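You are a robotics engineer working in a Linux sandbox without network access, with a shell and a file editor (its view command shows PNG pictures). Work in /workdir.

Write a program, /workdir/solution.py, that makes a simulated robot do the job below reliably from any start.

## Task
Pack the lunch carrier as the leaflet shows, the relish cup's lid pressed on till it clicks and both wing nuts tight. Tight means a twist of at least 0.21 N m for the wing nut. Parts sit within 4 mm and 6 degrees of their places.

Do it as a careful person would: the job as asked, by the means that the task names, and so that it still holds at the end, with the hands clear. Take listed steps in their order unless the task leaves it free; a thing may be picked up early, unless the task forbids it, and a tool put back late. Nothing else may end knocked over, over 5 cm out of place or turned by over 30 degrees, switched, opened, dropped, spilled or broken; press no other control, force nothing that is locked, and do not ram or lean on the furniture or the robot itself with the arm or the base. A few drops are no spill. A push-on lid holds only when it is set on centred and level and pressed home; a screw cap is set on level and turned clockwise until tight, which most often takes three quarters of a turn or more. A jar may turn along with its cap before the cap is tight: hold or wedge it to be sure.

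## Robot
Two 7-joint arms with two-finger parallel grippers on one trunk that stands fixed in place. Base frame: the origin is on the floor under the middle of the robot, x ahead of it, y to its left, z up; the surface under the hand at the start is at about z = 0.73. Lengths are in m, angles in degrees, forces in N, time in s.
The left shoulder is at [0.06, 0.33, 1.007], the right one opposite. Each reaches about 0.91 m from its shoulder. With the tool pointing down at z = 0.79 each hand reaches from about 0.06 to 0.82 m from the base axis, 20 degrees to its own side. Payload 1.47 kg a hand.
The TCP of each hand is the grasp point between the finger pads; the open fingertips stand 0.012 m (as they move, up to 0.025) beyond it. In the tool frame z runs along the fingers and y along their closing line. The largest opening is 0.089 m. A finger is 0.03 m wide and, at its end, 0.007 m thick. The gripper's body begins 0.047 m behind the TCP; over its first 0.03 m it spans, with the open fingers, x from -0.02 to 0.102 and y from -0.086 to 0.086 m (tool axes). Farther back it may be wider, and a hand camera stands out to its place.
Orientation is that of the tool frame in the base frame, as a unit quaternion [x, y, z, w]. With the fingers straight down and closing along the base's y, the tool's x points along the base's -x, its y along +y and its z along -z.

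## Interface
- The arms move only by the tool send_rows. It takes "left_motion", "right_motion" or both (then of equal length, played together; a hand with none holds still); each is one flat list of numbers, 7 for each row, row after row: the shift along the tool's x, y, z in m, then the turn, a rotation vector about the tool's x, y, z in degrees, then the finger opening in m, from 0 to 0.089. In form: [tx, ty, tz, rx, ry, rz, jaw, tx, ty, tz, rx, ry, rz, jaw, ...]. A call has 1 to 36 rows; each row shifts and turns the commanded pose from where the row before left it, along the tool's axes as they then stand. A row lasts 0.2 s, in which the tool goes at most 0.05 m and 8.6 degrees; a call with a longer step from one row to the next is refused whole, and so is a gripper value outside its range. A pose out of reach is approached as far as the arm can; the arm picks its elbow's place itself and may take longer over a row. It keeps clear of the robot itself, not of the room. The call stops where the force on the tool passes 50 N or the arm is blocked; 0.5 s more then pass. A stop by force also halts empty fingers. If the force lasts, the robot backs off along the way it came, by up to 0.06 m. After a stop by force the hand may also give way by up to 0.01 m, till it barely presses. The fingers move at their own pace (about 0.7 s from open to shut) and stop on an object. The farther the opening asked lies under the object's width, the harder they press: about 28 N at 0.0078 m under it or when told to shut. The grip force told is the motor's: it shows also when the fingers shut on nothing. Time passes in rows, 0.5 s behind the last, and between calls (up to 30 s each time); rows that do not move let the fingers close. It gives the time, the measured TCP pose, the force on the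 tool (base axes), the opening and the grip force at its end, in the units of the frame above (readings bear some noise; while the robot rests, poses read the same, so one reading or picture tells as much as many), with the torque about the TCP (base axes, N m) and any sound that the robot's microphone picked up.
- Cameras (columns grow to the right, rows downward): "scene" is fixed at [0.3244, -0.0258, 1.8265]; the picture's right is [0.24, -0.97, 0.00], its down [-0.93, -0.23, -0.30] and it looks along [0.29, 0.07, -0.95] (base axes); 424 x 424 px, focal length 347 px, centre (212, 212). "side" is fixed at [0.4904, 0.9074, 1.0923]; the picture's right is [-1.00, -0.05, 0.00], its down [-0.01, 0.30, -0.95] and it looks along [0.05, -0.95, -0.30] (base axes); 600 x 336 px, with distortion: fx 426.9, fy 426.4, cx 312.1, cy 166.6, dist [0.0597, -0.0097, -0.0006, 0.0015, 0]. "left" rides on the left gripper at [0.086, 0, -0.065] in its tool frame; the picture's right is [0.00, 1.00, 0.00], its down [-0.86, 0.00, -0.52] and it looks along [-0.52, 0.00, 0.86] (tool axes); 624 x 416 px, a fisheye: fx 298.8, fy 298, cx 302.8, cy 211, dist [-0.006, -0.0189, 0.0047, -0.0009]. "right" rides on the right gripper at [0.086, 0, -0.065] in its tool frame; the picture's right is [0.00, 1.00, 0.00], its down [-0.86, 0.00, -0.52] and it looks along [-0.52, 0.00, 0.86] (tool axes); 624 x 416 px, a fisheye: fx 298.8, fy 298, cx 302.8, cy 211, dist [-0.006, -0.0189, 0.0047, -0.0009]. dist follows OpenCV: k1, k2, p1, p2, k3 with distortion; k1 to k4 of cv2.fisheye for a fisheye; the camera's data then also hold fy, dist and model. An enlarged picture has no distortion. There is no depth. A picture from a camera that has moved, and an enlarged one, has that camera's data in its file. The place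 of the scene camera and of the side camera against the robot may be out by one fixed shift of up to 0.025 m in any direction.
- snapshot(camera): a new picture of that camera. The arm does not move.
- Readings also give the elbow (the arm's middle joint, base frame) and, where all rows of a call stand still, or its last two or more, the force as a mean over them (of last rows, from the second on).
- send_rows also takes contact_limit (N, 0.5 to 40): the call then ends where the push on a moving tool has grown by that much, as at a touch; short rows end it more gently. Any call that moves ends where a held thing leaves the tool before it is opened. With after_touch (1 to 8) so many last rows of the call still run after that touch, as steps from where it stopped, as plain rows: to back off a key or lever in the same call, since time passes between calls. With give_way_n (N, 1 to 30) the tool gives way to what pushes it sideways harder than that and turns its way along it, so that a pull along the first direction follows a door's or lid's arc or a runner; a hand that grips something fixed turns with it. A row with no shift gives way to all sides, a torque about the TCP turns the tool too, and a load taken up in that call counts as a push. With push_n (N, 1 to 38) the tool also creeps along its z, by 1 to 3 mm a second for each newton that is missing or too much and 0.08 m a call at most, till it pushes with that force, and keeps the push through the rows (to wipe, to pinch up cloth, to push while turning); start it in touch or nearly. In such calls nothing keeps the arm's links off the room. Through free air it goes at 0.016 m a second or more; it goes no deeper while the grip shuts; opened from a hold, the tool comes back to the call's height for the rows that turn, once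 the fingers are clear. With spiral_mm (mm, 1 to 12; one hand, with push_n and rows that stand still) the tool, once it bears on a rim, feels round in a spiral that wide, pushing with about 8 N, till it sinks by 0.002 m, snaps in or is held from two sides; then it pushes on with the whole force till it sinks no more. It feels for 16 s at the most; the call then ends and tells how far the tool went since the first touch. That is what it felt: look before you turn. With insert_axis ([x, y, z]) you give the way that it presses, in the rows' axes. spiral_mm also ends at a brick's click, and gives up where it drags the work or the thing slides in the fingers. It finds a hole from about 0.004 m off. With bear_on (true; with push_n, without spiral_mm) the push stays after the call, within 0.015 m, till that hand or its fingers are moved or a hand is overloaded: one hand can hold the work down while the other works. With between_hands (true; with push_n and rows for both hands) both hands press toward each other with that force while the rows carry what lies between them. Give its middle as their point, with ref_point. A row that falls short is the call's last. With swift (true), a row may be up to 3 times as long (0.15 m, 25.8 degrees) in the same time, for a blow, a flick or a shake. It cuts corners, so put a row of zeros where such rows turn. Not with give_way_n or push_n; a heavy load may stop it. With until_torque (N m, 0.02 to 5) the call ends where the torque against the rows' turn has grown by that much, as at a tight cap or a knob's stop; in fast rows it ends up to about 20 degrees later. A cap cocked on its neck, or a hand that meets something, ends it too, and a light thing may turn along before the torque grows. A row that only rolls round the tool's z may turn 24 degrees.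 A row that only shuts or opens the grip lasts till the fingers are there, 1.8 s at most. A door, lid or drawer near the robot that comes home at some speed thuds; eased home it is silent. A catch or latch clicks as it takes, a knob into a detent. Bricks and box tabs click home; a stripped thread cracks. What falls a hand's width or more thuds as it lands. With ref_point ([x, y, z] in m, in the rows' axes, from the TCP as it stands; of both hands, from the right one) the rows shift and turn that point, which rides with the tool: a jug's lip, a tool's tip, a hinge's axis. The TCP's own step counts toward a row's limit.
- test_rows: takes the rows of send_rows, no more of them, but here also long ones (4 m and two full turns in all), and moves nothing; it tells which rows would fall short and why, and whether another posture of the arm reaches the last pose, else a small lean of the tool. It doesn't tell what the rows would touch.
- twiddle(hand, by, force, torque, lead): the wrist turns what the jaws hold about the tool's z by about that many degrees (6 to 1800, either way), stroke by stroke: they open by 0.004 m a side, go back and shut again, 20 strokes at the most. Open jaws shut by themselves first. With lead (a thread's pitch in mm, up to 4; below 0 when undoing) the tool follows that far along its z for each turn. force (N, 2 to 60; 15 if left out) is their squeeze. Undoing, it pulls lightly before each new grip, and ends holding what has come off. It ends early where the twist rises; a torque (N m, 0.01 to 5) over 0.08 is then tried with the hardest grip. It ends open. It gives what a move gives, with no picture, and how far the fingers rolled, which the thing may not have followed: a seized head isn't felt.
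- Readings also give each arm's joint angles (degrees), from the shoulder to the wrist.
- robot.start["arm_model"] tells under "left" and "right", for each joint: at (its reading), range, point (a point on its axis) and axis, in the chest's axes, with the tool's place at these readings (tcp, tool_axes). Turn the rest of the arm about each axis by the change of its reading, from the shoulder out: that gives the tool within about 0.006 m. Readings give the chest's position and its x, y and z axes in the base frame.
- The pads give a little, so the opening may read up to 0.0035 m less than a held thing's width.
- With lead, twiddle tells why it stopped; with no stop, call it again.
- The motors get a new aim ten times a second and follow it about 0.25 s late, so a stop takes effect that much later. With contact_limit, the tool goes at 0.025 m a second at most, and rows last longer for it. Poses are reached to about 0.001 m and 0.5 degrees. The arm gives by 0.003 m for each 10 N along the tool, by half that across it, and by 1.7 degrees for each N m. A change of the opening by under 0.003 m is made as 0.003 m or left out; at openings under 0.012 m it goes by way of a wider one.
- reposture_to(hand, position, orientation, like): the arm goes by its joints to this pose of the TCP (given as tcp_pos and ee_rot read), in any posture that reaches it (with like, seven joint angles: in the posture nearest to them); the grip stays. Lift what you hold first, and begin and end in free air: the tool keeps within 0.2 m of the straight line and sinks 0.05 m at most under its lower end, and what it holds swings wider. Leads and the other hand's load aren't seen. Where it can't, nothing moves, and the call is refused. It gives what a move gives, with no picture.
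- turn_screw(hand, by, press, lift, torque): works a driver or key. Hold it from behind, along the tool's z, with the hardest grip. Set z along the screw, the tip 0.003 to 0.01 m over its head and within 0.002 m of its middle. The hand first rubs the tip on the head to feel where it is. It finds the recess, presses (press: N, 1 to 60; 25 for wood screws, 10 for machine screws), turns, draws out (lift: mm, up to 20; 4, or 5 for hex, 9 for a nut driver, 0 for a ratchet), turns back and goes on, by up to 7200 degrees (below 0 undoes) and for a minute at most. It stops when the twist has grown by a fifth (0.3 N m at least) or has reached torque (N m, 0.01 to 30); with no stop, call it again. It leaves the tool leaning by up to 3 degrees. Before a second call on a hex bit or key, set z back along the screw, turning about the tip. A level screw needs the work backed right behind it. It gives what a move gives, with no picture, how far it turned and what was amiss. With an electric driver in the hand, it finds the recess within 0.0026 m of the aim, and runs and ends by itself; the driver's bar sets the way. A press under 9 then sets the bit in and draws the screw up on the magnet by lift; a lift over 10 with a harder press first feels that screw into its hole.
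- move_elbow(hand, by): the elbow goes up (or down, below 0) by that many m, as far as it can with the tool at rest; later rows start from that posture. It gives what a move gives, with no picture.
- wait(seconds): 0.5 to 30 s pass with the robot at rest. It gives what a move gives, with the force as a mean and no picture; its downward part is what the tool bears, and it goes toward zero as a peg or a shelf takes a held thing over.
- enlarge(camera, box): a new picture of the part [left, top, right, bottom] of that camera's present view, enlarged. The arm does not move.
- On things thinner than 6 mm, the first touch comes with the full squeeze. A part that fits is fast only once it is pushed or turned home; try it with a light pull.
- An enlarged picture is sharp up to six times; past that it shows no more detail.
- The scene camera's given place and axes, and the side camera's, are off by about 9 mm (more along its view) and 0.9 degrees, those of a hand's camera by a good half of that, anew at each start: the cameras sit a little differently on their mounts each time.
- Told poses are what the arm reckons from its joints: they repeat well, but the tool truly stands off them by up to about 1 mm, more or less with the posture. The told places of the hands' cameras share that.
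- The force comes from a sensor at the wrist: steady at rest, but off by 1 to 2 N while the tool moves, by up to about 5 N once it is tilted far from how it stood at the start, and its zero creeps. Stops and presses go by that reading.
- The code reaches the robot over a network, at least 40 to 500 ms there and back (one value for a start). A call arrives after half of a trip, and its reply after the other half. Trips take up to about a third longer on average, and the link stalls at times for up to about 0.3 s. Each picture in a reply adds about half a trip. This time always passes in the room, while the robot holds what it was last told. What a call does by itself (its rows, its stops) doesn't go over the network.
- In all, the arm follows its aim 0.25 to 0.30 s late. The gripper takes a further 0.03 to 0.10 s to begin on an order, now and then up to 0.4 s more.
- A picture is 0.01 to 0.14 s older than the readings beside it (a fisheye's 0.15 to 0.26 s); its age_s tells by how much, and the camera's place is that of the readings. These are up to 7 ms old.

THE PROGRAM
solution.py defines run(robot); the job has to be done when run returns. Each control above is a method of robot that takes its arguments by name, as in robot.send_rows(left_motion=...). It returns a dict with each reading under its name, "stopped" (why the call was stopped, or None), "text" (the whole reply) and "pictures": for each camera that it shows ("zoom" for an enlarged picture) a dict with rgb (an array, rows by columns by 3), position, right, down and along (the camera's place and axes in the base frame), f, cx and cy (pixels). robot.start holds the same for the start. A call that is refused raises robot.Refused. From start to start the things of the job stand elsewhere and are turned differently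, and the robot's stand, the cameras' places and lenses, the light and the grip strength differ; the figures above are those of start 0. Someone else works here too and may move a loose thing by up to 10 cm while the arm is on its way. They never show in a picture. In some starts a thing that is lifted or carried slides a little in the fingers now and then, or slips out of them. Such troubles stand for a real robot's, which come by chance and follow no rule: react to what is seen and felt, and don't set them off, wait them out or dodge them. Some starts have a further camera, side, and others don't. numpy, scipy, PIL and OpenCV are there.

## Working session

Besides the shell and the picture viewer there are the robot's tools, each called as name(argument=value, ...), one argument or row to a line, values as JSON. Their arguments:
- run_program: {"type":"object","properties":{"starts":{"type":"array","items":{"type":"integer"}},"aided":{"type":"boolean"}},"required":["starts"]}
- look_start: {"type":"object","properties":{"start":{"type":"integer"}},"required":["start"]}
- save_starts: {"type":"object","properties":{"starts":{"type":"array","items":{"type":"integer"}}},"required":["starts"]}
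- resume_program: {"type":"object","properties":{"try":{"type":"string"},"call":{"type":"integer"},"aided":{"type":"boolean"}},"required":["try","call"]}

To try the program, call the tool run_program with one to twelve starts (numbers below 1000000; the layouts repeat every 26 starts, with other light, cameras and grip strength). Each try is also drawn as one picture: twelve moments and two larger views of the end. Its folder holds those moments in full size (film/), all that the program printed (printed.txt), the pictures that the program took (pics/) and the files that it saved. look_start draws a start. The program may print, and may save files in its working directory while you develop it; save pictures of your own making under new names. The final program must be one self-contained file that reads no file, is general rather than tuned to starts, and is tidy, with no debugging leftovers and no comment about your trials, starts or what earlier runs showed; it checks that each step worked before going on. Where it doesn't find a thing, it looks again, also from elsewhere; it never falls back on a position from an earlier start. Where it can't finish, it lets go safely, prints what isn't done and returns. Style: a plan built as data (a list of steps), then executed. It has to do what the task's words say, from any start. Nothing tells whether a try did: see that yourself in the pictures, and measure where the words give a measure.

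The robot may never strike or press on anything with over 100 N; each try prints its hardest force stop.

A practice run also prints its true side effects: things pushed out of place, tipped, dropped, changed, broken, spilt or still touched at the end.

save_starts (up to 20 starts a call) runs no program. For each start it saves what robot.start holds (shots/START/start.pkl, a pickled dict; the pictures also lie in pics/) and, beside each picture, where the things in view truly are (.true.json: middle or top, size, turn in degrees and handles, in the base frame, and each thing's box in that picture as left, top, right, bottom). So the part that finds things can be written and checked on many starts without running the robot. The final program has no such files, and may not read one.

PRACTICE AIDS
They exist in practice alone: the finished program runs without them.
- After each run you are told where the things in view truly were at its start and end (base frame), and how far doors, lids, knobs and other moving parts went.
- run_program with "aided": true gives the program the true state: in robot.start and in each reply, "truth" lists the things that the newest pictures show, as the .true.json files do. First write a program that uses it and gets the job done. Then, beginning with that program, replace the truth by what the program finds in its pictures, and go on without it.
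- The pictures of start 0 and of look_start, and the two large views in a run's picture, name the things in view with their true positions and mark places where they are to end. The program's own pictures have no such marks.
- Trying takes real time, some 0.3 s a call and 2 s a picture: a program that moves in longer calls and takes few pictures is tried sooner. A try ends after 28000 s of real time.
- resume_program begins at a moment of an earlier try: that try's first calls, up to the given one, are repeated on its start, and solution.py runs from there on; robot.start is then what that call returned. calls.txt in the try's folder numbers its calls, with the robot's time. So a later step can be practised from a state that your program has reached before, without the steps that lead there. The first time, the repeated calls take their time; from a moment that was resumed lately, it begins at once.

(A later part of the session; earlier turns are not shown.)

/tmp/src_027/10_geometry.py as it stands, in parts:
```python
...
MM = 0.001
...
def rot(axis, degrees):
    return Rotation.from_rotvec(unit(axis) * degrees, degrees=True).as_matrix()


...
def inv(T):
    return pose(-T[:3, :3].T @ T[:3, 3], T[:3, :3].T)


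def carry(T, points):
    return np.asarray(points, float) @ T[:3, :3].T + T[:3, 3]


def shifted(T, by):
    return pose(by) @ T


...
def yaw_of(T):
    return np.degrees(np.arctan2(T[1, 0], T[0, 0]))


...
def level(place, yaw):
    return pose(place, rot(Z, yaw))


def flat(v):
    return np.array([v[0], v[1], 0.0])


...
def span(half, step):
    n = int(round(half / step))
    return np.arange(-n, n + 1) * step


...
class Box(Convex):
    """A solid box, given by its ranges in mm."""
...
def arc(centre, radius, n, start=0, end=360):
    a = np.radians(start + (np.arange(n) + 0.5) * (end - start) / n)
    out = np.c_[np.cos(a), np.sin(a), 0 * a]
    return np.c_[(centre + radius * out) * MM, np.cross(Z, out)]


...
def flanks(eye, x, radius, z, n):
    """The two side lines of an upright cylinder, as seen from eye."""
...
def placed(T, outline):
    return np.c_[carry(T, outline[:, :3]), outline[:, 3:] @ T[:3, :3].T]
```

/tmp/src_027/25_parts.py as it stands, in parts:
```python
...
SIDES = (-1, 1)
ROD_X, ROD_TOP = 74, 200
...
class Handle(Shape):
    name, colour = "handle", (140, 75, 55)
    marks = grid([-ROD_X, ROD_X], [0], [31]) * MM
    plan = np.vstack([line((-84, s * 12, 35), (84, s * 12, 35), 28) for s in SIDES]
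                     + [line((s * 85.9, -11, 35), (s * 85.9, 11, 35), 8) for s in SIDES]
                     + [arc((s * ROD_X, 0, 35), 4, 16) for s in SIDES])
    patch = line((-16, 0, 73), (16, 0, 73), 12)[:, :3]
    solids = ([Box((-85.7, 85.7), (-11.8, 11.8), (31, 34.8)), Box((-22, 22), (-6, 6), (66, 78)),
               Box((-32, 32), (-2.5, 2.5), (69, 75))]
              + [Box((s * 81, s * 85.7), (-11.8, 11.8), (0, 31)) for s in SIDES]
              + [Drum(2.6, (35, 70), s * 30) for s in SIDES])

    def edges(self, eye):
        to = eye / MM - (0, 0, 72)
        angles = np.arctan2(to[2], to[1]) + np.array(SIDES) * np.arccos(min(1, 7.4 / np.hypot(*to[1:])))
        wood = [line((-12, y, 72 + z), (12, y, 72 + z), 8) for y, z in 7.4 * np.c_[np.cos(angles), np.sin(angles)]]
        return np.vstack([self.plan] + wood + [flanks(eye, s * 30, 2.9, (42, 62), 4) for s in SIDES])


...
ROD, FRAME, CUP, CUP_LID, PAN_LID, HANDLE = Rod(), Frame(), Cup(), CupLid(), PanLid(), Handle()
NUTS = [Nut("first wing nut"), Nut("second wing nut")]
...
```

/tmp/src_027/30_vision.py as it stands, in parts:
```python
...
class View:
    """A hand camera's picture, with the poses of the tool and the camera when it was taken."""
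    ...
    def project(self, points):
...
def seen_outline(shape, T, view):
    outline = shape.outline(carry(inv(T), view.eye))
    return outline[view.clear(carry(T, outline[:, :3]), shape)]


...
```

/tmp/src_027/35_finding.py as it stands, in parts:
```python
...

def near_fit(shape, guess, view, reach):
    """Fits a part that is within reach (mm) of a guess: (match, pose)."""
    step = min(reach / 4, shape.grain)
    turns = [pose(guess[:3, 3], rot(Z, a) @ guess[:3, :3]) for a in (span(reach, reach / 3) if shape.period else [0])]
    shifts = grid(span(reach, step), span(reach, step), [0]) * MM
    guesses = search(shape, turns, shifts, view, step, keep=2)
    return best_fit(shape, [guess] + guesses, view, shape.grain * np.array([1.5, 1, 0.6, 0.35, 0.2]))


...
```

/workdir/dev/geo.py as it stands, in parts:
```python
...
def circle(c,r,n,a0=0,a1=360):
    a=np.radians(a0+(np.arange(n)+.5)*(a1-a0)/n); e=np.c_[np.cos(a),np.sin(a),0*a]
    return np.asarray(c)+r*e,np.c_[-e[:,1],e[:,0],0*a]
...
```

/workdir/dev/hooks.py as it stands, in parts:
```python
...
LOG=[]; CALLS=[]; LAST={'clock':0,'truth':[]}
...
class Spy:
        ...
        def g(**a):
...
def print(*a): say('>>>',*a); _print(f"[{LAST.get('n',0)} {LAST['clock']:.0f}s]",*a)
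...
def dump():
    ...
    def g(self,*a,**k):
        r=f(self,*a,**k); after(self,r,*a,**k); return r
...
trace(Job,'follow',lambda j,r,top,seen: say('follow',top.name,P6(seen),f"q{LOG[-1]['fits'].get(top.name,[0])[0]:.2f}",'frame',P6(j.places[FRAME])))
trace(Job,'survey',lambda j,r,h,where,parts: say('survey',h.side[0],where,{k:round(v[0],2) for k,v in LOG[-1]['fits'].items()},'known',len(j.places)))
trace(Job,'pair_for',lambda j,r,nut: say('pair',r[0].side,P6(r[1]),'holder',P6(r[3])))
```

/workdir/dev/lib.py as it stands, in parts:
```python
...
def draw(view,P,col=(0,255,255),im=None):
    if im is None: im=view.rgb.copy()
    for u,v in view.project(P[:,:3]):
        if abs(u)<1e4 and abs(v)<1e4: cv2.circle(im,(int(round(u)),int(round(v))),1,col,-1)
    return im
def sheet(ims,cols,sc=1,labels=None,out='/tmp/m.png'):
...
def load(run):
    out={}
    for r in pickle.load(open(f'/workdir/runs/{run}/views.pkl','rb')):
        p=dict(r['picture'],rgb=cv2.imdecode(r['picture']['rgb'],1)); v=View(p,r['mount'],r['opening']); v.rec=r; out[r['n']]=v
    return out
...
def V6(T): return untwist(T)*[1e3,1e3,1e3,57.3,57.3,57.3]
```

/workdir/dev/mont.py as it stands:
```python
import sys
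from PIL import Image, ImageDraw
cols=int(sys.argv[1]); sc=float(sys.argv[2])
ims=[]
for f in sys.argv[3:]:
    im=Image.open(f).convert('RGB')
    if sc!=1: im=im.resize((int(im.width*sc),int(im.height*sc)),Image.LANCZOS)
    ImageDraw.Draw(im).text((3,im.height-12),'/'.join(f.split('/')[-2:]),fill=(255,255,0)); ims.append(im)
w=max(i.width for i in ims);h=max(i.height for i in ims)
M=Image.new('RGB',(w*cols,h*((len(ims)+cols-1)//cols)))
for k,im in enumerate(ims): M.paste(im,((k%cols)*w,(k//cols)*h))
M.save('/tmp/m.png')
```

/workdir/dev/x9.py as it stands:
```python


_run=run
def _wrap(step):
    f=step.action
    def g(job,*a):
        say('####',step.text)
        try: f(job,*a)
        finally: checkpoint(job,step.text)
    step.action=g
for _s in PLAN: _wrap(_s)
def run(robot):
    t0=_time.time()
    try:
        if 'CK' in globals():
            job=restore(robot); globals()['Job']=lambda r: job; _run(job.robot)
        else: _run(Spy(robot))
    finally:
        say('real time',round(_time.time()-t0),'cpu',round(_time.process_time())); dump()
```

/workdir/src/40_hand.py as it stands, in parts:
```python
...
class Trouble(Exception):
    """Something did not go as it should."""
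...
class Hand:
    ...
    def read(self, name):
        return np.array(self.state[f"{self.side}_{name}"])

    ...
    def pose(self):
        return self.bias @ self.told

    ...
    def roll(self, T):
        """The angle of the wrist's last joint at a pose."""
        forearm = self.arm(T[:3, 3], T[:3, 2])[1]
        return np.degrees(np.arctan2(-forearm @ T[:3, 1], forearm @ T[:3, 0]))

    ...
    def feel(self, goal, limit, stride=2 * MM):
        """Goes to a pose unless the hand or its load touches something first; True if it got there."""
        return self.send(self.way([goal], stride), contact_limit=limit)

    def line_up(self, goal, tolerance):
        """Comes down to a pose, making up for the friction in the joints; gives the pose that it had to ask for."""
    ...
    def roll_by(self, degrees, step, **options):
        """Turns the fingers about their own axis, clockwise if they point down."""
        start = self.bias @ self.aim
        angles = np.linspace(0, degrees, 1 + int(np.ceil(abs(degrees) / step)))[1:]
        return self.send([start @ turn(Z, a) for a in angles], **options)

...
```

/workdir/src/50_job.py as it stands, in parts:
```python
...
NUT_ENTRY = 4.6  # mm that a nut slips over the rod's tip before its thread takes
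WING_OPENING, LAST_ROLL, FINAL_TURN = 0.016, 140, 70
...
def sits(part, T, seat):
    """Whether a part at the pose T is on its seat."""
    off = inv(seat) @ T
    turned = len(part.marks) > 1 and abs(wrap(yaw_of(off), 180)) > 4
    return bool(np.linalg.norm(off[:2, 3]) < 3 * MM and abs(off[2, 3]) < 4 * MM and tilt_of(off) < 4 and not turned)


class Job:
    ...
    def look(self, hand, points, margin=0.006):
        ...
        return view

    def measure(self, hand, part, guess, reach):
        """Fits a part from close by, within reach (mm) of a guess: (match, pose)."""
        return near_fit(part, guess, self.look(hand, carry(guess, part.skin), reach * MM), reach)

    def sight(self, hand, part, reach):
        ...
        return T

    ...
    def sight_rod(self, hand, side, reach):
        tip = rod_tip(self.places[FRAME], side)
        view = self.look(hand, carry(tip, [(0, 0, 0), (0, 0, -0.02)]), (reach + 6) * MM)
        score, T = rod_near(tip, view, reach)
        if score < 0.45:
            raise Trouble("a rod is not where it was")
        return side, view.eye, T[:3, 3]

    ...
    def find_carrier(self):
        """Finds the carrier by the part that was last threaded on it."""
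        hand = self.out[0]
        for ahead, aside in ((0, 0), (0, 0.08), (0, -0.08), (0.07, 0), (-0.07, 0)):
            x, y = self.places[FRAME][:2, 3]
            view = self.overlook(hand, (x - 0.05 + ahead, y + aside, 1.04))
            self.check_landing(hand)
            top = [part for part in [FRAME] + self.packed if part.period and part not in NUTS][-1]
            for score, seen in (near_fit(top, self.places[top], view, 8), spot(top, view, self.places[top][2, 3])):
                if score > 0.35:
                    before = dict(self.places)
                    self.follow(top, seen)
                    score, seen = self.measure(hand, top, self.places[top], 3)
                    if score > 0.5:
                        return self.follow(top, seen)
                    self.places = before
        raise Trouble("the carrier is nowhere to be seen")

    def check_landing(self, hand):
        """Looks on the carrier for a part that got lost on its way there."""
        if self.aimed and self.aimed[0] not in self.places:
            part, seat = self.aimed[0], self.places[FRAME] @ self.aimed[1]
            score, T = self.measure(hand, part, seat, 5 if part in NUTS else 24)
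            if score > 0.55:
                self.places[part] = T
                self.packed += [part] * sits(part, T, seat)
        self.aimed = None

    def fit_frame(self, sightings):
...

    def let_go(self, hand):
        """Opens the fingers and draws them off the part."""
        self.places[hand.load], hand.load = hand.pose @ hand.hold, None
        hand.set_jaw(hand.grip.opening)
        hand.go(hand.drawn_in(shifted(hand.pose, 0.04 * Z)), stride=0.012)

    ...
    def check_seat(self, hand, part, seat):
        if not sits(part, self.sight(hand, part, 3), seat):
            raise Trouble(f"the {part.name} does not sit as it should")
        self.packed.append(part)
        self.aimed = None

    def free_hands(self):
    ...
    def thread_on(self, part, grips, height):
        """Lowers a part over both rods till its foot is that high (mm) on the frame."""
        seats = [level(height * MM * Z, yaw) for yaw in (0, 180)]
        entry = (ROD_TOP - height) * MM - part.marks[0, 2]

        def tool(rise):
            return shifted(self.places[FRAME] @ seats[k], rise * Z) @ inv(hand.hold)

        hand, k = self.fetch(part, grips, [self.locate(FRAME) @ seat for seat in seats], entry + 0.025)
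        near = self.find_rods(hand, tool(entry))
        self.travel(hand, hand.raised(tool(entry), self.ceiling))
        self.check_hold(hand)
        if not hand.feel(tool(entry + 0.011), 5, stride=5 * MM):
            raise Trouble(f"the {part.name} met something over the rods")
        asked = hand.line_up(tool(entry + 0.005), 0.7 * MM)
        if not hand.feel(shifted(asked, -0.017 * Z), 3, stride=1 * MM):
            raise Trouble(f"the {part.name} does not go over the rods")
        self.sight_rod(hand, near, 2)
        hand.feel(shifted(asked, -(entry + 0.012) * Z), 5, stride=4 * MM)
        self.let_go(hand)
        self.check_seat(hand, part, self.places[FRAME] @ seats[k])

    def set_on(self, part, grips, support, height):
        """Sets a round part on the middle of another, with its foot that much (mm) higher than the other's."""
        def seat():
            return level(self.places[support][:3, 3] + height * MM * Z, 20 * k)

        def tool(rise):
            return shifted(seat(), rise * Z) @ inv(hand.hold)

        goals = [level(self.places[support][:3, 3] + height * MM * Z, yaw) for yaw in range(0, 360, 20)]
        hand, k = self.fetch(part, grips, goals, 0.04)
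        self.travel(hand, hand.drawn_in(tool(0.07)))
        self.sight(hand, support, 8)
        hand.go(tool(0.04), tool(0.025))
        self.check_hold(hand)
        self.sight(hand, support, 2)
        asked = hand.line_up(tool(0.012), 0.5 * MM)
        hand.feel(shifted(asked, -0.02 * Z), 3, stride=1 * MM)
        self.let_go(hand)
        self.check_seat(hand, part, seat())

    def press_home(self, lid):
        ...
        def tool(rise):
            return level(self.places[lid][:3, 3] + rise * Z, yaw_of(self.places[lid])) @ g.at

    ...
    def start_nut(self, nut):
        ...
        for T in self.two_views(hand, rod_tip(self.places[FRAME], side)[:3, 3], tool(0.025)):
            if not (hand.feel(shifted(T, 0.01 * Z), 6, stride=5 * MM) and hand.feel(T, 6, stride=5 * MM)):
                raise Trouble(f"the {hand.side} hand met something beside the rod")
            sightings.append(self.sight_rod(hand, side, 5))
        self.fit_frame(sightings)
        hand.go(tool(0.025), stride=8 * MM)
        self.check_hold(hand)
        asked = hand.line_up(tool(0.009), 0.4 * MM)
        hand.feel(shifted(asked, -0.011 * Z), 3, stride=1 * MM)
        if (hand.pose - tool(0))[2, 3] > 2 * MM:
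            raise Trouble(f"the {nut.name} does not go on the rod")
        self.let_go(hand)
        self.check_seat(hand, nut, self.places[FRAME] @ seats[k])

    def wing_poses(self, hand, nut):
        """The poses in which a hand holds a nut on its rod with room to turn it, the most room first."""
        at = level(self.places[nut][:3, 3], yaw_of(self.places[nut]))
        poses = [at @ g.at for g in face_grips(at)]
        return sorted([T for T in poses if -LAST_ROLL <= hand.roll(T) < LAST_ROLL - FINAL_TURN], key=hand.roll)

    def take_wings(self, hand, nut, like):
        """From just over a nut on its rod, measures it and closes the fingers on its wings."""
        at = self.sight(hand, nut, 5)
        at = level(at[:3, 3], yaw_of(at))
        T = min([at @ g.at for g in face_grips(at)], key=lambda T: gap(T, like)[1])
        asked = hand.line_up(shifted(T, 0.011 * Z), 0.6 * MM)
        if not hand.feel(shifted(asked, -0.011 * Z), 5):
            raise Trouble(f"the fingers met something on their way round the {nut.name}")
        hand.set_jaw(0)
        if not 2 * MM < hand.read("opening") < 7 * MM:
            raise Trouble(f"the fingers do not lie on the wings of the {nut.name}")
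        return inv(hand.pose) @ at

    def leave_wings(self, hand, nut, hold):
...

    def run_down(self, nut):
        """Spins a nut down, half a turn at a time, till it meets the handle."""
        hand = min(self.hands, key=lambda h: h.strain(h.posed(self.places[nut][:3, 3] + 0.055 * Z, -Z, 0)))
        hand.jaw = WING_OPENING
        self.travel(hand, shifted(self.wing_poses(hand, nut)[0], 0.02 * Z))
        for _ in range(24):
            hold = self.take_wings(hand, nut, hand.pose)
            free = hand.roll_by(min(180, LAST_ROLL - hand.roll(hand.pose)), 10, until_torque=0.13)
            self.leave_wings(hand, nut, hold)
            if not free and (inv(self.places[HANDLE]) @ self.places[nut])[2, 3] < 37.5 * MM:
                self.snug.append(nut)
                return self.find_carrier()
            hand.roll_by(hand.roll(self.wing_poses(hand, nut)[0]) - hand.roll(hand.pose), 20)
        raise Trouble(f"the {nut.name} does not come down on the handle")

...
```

```bash
cd /workdir && python dev/mont.py 3 0.95 $(for n in 0352 0359 0383 0631 0632 0656; do echo runs/028_start6/v$n.jpg; done)
```

```text
(no output)
```

View /tmp/m.png

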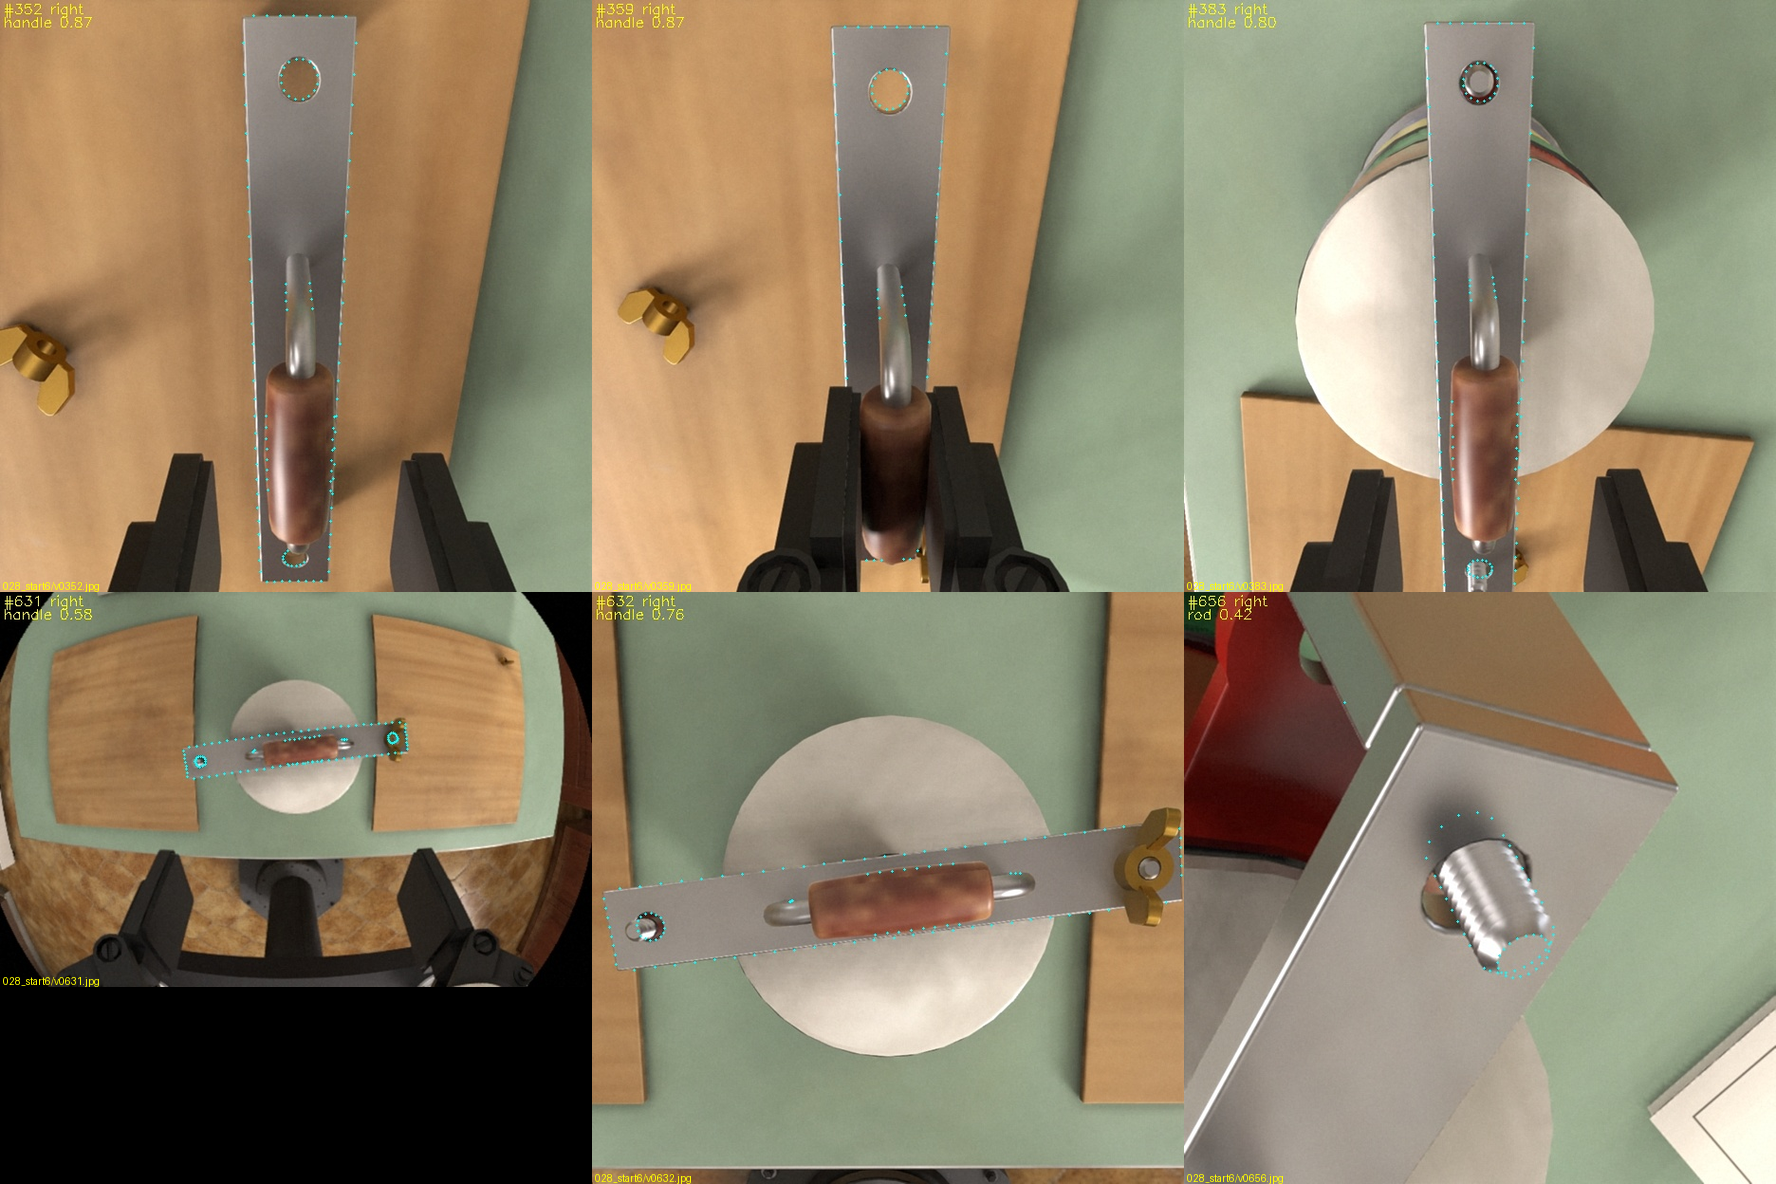

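```bash
cd /workdir && cat > dev/fith.py <<'E'
exec(open('/workdir/dev/lib.py').read())
V=[]
for run in ('016_start6','028_start6','028_start7'):
    for n,v in load(run).items():
        f=v.rec['fits'].get('handle')
        if f and f[0]>.7 and v.lens is None: V.append((run[:3],n,v,f[1]))
print([(a,n) for a,n,_,_ in V])
pickle.dump([(a,n,v.rec,T) for a,n,v,T in V],open('/tmp/hv.pkl','wb'))
ims=[]
for a,n,v,T in V[:9]:
    c=v.project(carry(T,np.array([[22,0,72],[-22,0,72]])*MM)); 
    ring=np.vstack([np.c_[np.full(24,s*22.),6.4*np.cos(np.arange(24)/24*6.283),72+6.4*np.sin(np.arange(24)/24*6.283)] for s in SIDES]+[arc((s*30,0,35),2.9,16)[:,:3]/MM for s in SIDES])*MM
    im=cv2.resize(v.rgb,None,fx=2,fy=2,interpolation=cv2.INTER_CUBIC)
    for u,w in v.project(carry(T,ring)): cv2.circle(im,(int(2*u+1),int(2*w+1)),1,(0,255,255),-1)
    m=(c.mean(0)*2).astype(int); m=np.clip(m,330,np.array(im.shape[1::-1])-330); ims.append(np.ascontiguousarray(im[m[1]-330:m[1]+330,m[0]-330:m[0]+330]))
sheet(ims,3,.85,[f'{a} {n}' for a,n,_,_ in V])
E
python dev/fith.py
```

```text
[('016', 367), ('016', 371), ('016', 377), ('016', 389), ('016', 402), ('028', 348), ('028', 352), ('028', 359), ('028', 371), ('028', 383), ('028', 632), ('028', 683), ('028', 1065), ('028', 1365), ('028', 1389)]
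```

View /tmp/m.png

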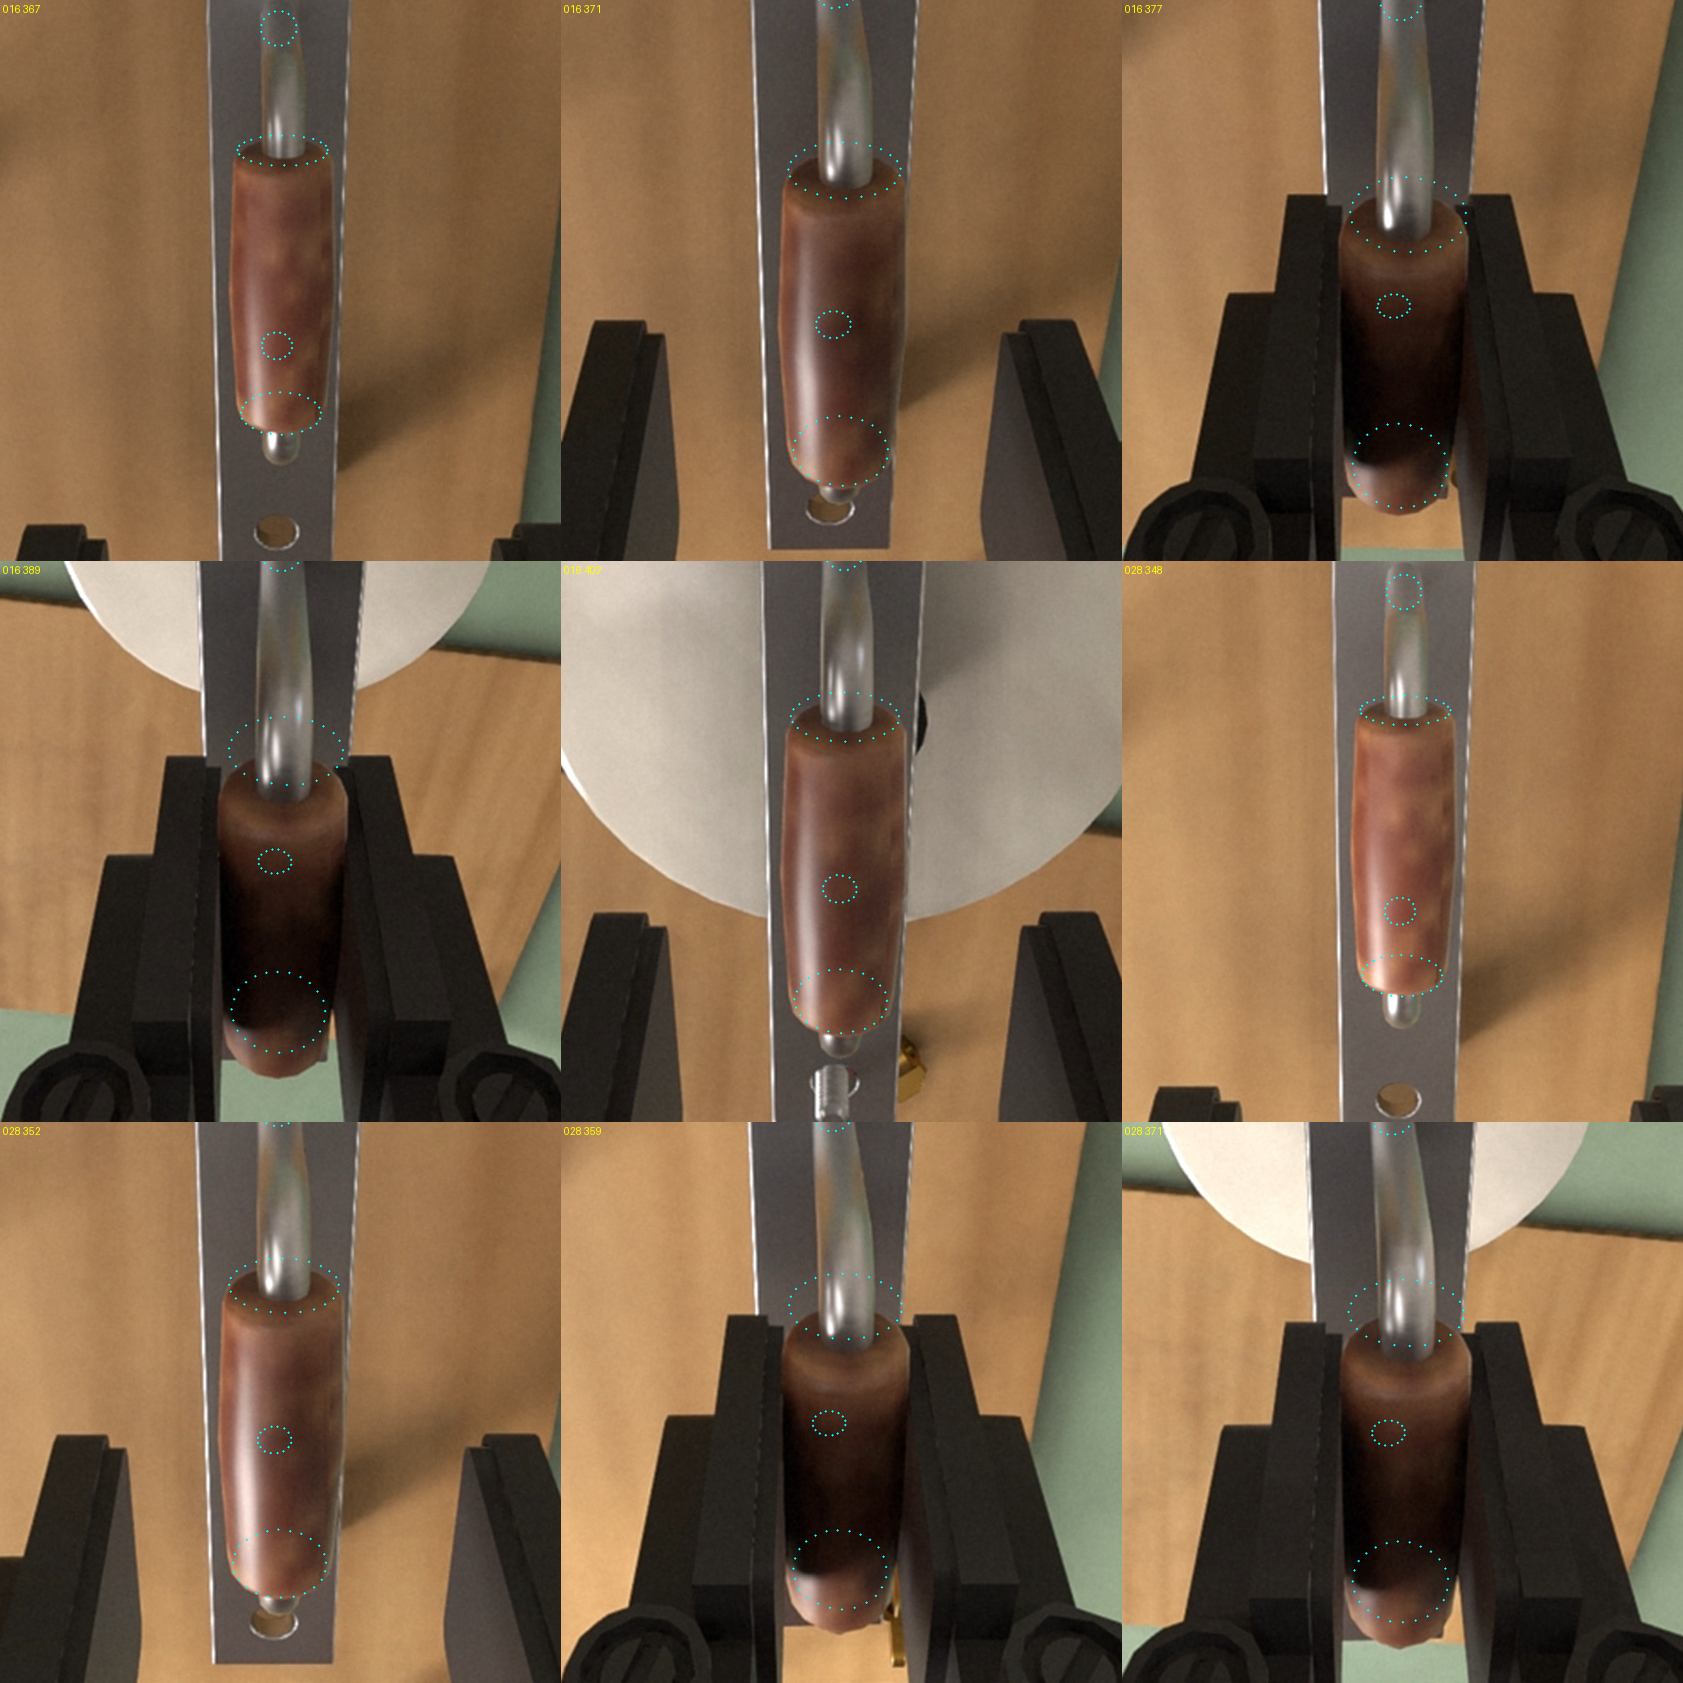

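```bash
cd /workdir && python - <<'E'
f='src/25_parts.py'; s=open(f).read()
a='''        return np.vstack([self.plan] + wood + [flanks(eye, s * 30, 2.9, (42, 62), 4) for s in SIDES])
'''
b='''        for s in SIDES:
            middle = np.degrees(np.arctan2(to[1], -to[2])) + 180 * (s * to[0] > 21)
            wood.append(placed(pose((s * WOOD_END * MM, 0, 72 * MM), rot(Y, 90)), arc(0, WOOD_R, 14, middle - 65, middle + 65)))
        return np.vstack([self.plan] + wood + [flanks(eye, s * 30, 2.9, (42, 62), 4) for s in SIDES])
'''
assert a in s; s=s.replace(a,b).replace('Box((-22, 22), (-6, 6), (66, 78))','Box((-20.5, 20.5), (-5.5, 5.5), (66.5, 77.5))'); open(f,'w').write(s)
E
cat > dev/fith2.py <<'E'
exec(open('/workdir/dev/lib.py').read())
V=pickle.load(open('/tmp/hv.pkl','rb')); W=[]
for a,n,r,T in V:
    v=View(dict(r['picture'],rgb=cv2.imdecode(r['picture']['rgb'],1)),r['mount'],r['opening']); v.rec=r; W.append((a,n,v,T))
first={}
for WOOD_END,WOOD_R in ((21,6.3),(21.4,6.3),(21.2,6.6),(21.6,6.0)):
    print(WOOD_END,WOOD_R); ims=[]
    for a,n,v,T in W:
        inhand=v.opening<.02
        if inhand: first.setdefault(a,v.rec['hold']); g=v.tool@first[a]
        else: g=level((*carry(T,35*MM*Z)[:2],.738 if T[2,3]<.8 else .8853),yaw_of(T))
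        q,F=near_fit(HANDLE,g,v,3); d=V6(inv(g)@F); d[:3]=(carry(inv(g)@F,35*MM*Z)-35*MM*Z)*1000
        print('  ',a,n,'H' if inhand else ' ',f'{q:.2f}',d.round(1)); ims.append(draw(v,placed(F,seen_outline(HANDLE,F,v))))
    if WOOD_END==21.4: sheet(ims[5:11],3,.95)
E
python dev/fith2.py
```

```text
21 6.3
   016 367   0.80 [-0.   0.   0.  -0.2 -0.4  0. ]
   016 371   0.82 [ 0.   0.3 -0.7 -0.2 -0.1 -0.3]
   016 377 H 0.79 [-0.2  0.6  1.6 -0.6  0.4 -0.2]
   016 389 H 0.76 [-0.2  0.8  1.6 -0.5  0.4 -0.3]
   016 402   0.75 [ 0.   0.2 -0.3 -0.3  0.7 -0.2]
   028 348   0.82 [-0.1  0.   0.  -0.4 -0.3  0. ]
   028 352   0.82 [-0.  -0.  -0.5 -0.   0.   0. ]
   028 359 H 0.81 [-0.  -0.4  1.8  1.1  0.6  0.1]
   028 371 H 0.76 [ 0.  -1.1  1.6  0.   0.   0.6]
   028 383   0.73 [-0.1  0.4 -0.4 -0.2  0.7 -0. ]
   028 632   0.65 [ 1.  -0.3  2.9 -0.5  1.3  0.2]
   028 683   0.66 [ 0.  -0.1  2.5 -0.5  1.1  0.2]
   028 1065   0.60 [-1.7 -0.1  2.9 -0.2  1.3  0.2]
   028 1365   0.57 [ 3.4 -0.1 -0.9 -0.3  0.4  0.2]
   028 1389   0.57 [ 3.2 -0.2 -1.  -0.4  0.4  0.2]
21.4 6.3
   016 367   0.83 [-0.   0.  -0.3 -0.2 -0.2  0. ]
   016 371   0.83 [-0.   0.3 -0.5 -0.2 -0.2 -0.3]
   016 377 H 0.82 [-0.2  0.6  1.3 -0.6 -0.4 -0.2]
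   016 389 H 0.79 [-0.2  0.7  1.3 -0.5 -0.5 -0.2]
   016 402   0.73 [-0.  -0.  -1.3 -0.6 -0.4 -0. ]
   028 348   0.84 [-0.   0.  -0.3 -0.2 -0.1  0. ]
   028 352   0.84 [-0.  -0.  -0.3 -0.2 -0.2 -0. ]
   028 359 H 0.79 [-0.1 -1.1  1.3  0.1 -0.3  0.6]
   028 371 H 0.76 [ 0.  -1.1  1.4  0.1 -0.4  0.6]
   028 383   0.76 [-0.2  0.2 -1.2 -0.4 -0.3  0.1]
   028 632   0.66 [ 1.3 -0.2  0.8 -0.4  0.6  0. ]
   028 683   0.64 [ 0.4 -0.1  0.5 -0.5  0.5  0. ]
   028 1065   0.59 [-0.5  0.   0.4 -0.2 -0.3  0. ]
   028 1365   0.59 [ 3.2 -0.1 -1.1 -0.3  0.2  0.2]
   028 1389   0.60 [ 3.  -0.2 -0.9 -0.3  0.   0.2]
21.2 6.6
   016 367   0.83 [-0.  -0.  -0.4 -0.2 -0.1  0. ]
   016 371   0.84 [-0.1  0.3 -0.6 -0.2 -0.2 -0.3]
   016 377 H 0.83 [-0.2  0.2  1.1 -1.4 -0.7  0.1]
   016 389 H 0.80 [-0.2  0.7  1.1 -0.3 -0.6 -0.2]
   016 402   0.73 [-0.1  0.  -1.2 -0.6 -0.3 -0. ]
   028 348   0.83 [-0.   0.  -0.3 -0.3 -0.1  0. ]
   028 352   0.84 [-0.  -0.  -0.4 -0.1 -0.2 -0. ]
   028 359 H 0.80 [-0.1 -1.   1.2  0.1 -0.4  0.5]
   028 371 H 0.76 [-0.3 -1.   1.   0.1 -0.4  0.5]
   028 383   0.76 [-0.2  0.2 -1.4 -0.5 -0.4  0.2]
   028 632   0.66 [ 1.3 -0.2  1.3 -0.4  0.8  0. ]
   028 683   0.63 [ 0.3 -0.1  0.9 -0.5  0.6  0. ]
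   028 1065   0.58 [-0.5 -0.   0.7 -0.3 -0.4  0.1]
   028 1365   0.57 [ 3.3 -0.1 -1.3 -0.3  0.4  0.2]
   028 1389   0.57 [ 3.1 -0.2 -1.4 -0.3  0.4  0.2]
21.6 6.0
   016 367   0.82 [-0.   0.  -0.4 -0.2 -0.2  0. ]
   016 371   0.83 [-0.   0.3 -0.5 -0.2 -0.2 -0.3]
   016 377 H 0.81 [-0.2 -0.1  1.5 -1.8 -0.1  0.4]
   016 389 H 0.78 [-0.2  0.8  1.5 -0.5 -0.  -0.2]
   016 402   0.74 [-0.  -0.1 -0.5 -0.5  0.2  0.1]
   028 348   0.84 [-0.   0.  -0.2 -0.3 -0.1  0. ]
   028 352   0.84 [-0.  -0.  -0.3 -0.1 -0.2 -0. ]
   028 359 H 0.83 [-0.1 -0.4  1.6  1.1  0.   0. ]
   028 371 H 0.75 [ 0.  -1.1  1.4  0.2 -0.3  0.6]
   028 383   0.75 [ 0.3  0.3 -0.9 -0.4 -0.5  0.2]
   028 632   0.66 [ 1.3 -0.2  0.8 -0.5  0.4  0. ]
   028 683   0.64 [ 0.5 -0.1 -0.2 -0.4  0.1 -0.1]
   028 1065   0.60 [-0.7  0.  -0.2 -0.3 -0.2  0. ]
   028 1365   0.60 [ 3.1 -0.1 -1.1 -0.3  0.1  0.1]
   028 1389   0.60 [ 2.9 -0.2 -1.2 -0.3  0.1  0.2]
```

```bash
cd /workdir && python - <<'E'
def sub(f,a,b):
    s=open(f).read(); assert s.count(a)==1,(f,a,s.count(a)); open(f,'w').write(s.replace(a,b))
f='src/25_parts.py'
sub(f,"""            wood.append(placed(pose((s * WOOD_END * MM, 0, 72 * MM), rot(Y, 90)), arc(0, WOOD_R, 14, middle - 65, middle + 65)))
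""","""            end = pose((s * 21.4 * MM, 0, 72 * MM), rot(Y, 90))
            wood.append(placed(end, arc(0, 6.3, 14, middle - 65, middle + 65)))
""")
f='src/35_finding.py'
sub(f,'''def near_fit(shape, guess, view, reach):
    """Fits a part that is within reach (mm) of a guess: (match, pose)."""
    step = min(reach / 4, shape.grain)
    turns = [pose(guess[:3, 3], rot(Z, a) @ guess[:3, :3]) for a in (span(reach, reach / 3) if shape.period else [0])]
''','''def near_fit(shape, guess, view, reach, any_yaw=False):
    """Fits a part that is within reach (mm, and as many degrees) of a guess: (match, pose)."""
    step = min(reach / 4, shape.grain)
    angles = [0] if not shape.period else span(90, 5) if any_yaw else span(reach, reach / 3)
    turns = [pose(guess[:3, 3], rot(Z, a) @ guess[:3, :3]) for a in angles]
''')
f='src/10_geometry.py'
sub(f,'''def flat(v):''','''def levelled(T):
    return level(T[:3, 3], yaw_of(T))


def flat(v):''')
f='src/50_job.py'
sub(f,'''        return near_fit(part, guess, self.look(hand, carry(guess, part.skin), reach * MM), reach)
''','''        view = self.look(hand, carry(guess, part.skin), reach * MM)
        fit = near_fit(part, guess, view, reach)
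        return near_fit(part, guess, view, reach, any_yaw=True) if fit[0] < 0.55 and part in NUTS else fit
''')
sub(f,'''            self.check_landing(hand)
''','''            if self.check_landing(hand):
                return
''')
sub(f,'''        if self.aimed and self.aimed[0] not in self.places:
            part, seat = self.aimed[0], self.places[FRAME] @ self.aimed[1]
            score, T = self.measure(hand, part, seat, 5 if part in NUTS else 24)
            if score > 0.55:
                self.places[part] = T
                self.packed += [part] * sits(part, T, seat)
        self.aimed = None
''','''        if not self.aimed or self.aimed[0] in self.places:
            return False
        part, seat = self.aimed[0], self.places[FRAME] @ self.aimed[1]
        score, T = self.measure(hand, part, seat, 5 if part in NUTS else 24)
        if score > 0.55:
            self.places[part] = T
            if sits(part, T, seat):
                self.pack(part)
        return score > 0.55
''')
sub(f,'''        self.packed.append(part)
        self.aimed = None
''','''        self.pack(part)

    def pack(self, part):
        self.places[part], self.aimed = levelled(self.places[part]), None
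        self.packed.append(part)
''')
sub(f,'''        if score < 0.45:
            raise Trouble("a rod''','''        if score < 0.38:
            raise Trouble("a rod''')
sub(f,'''        hand.feel(shifted(asked, -(entry + 0.012) * Z), 5, stride=4 * MM)
        self.let_go(hand)
''','''        self.lower(hand, tool(0), shifted(asked, -(entry + 0.005) * Z))
        self.let_go(hand)
''')
sub(f,'''        hand.feel(shifted(asked, -0.02 * Z), 3, stride=1 * MM)
        self.let_go(hand)
''','''        self.lower(hand, tool(0), shifted(asked, -0.012 * Z), 3, 1 * MM)
        self.let_go(hand)
''')
sub(f,'''        hand.feel(shifted(asked, -0.011 * Z), 3, stride=1 * MM)
        if (hand.pose - tool(0))[2, 3] > 2 * MM:
            raise Trouble(f"the {nut.name} does not go on the rod")
''','''        self.lower(hand, tool(0), shifted(asked, -0.009 * Z), 3, 1 * MM, beyond=2 * MM)
''')
sub(f,'''    def let_go(self, hand):''','''    def lower(self, hand, seated, asked, limit=5, stride=4 * MM, beyond=7 * MM):
        """Lowers a load till it rests with the tool at about the pose seated; where it catches before, tries beside."""
        for aside in 0.8 * MM * np.array([0 * X, 0 * X, X, -X, Y, -Y, 0 * X]):
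            hand.feel(shifted(asked, -beyond * Z), limit, stride)
            rise = (hand.pose - seated)[2, 3]
            if rise < 2.3 * MM:
                return
            asked = shifted(hand.line_up(shifted(seated, aside + (rise + 3 * MM) * Z), 0.6 * MM), -(rise + 3 * MM) * Z)
        raise Trouble(f"the {hand.load.name} does not go down to its seat")

    def let_go(self, hand):''')
sub(f,"at = level(self.places[nut][:3, 3], yaw_of(self.places[nut]))","at = levelled(self.places[nut])")
sub(f,'''        at = self.sight(hand, nut, 5)
        at = level(at[:3, 3], yaw_of(at))
''','''        at = levelled(self.sight(hand, nut, 5))
''')
sub(f,"asked = hand.line_up(shifted(T, 0.011 * Z), 0.6 * MM)","asked = hand.line_up(shifted(T, 0.011 * Z), 0.9 * MM)")
sub(f,'''        for _ in range(24):
            hold = self.take_wings(hand, nut, hand.pose)
            free = hand.roll_by(min(180, LAST_ROLL - hand.roll(hand.pose)), 10, until_torque=0.13)
            self.leave_wings(hand, nut, hold)
            if not free and (inv(self.places[HANDLE]) @ self.places[nut])[2, 3] < 37.5 * MM:
                self.snug.append(nut)
                return self.find_carrier()
''','''        strokes = []
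        while len(strokes) < 20 and strokes.count(False) < 3:
            hold = self.take_wings(hand, nut, hand.pose)
            strokes.append(hand.roll_by(min(180, LAST_ROLL - hand.roll(hand.pose)), 10, until_torque=0.13))
            self.leave_wings(hand, nut, hold)
            if not strokes[-1] and (self.places[nut] - self.places[FRAME])[2, 3] < (ROD_TOP - NUT_ENTRY - 2.5) * MM:
                self.snug.append(nut)
                return self.find_carrier()
''')
sub(f,"level(self.places[lid][:3, 3] + rise * Z, yaw_of(self.places[lid])) @ g.at","shifted(levelled(self.places[lid]), rise * Z) @ g.at")
sub('dev/hooks.py',"{k:round(v[0],2) for k,v in LOG[-1]['fits'].items()}","' '.join(f'{k}:{v[0]:.2f}' for k,v in LOG[-1]['fits'].items())")
E
./build.sh dev/hooks.py dev/x9.py; nproc; free -g | head -2
```

```text
1812 solution.py
2
               total        used        free      shared  buff/cache   available
Mem:               3           0           3           0           0           3
```

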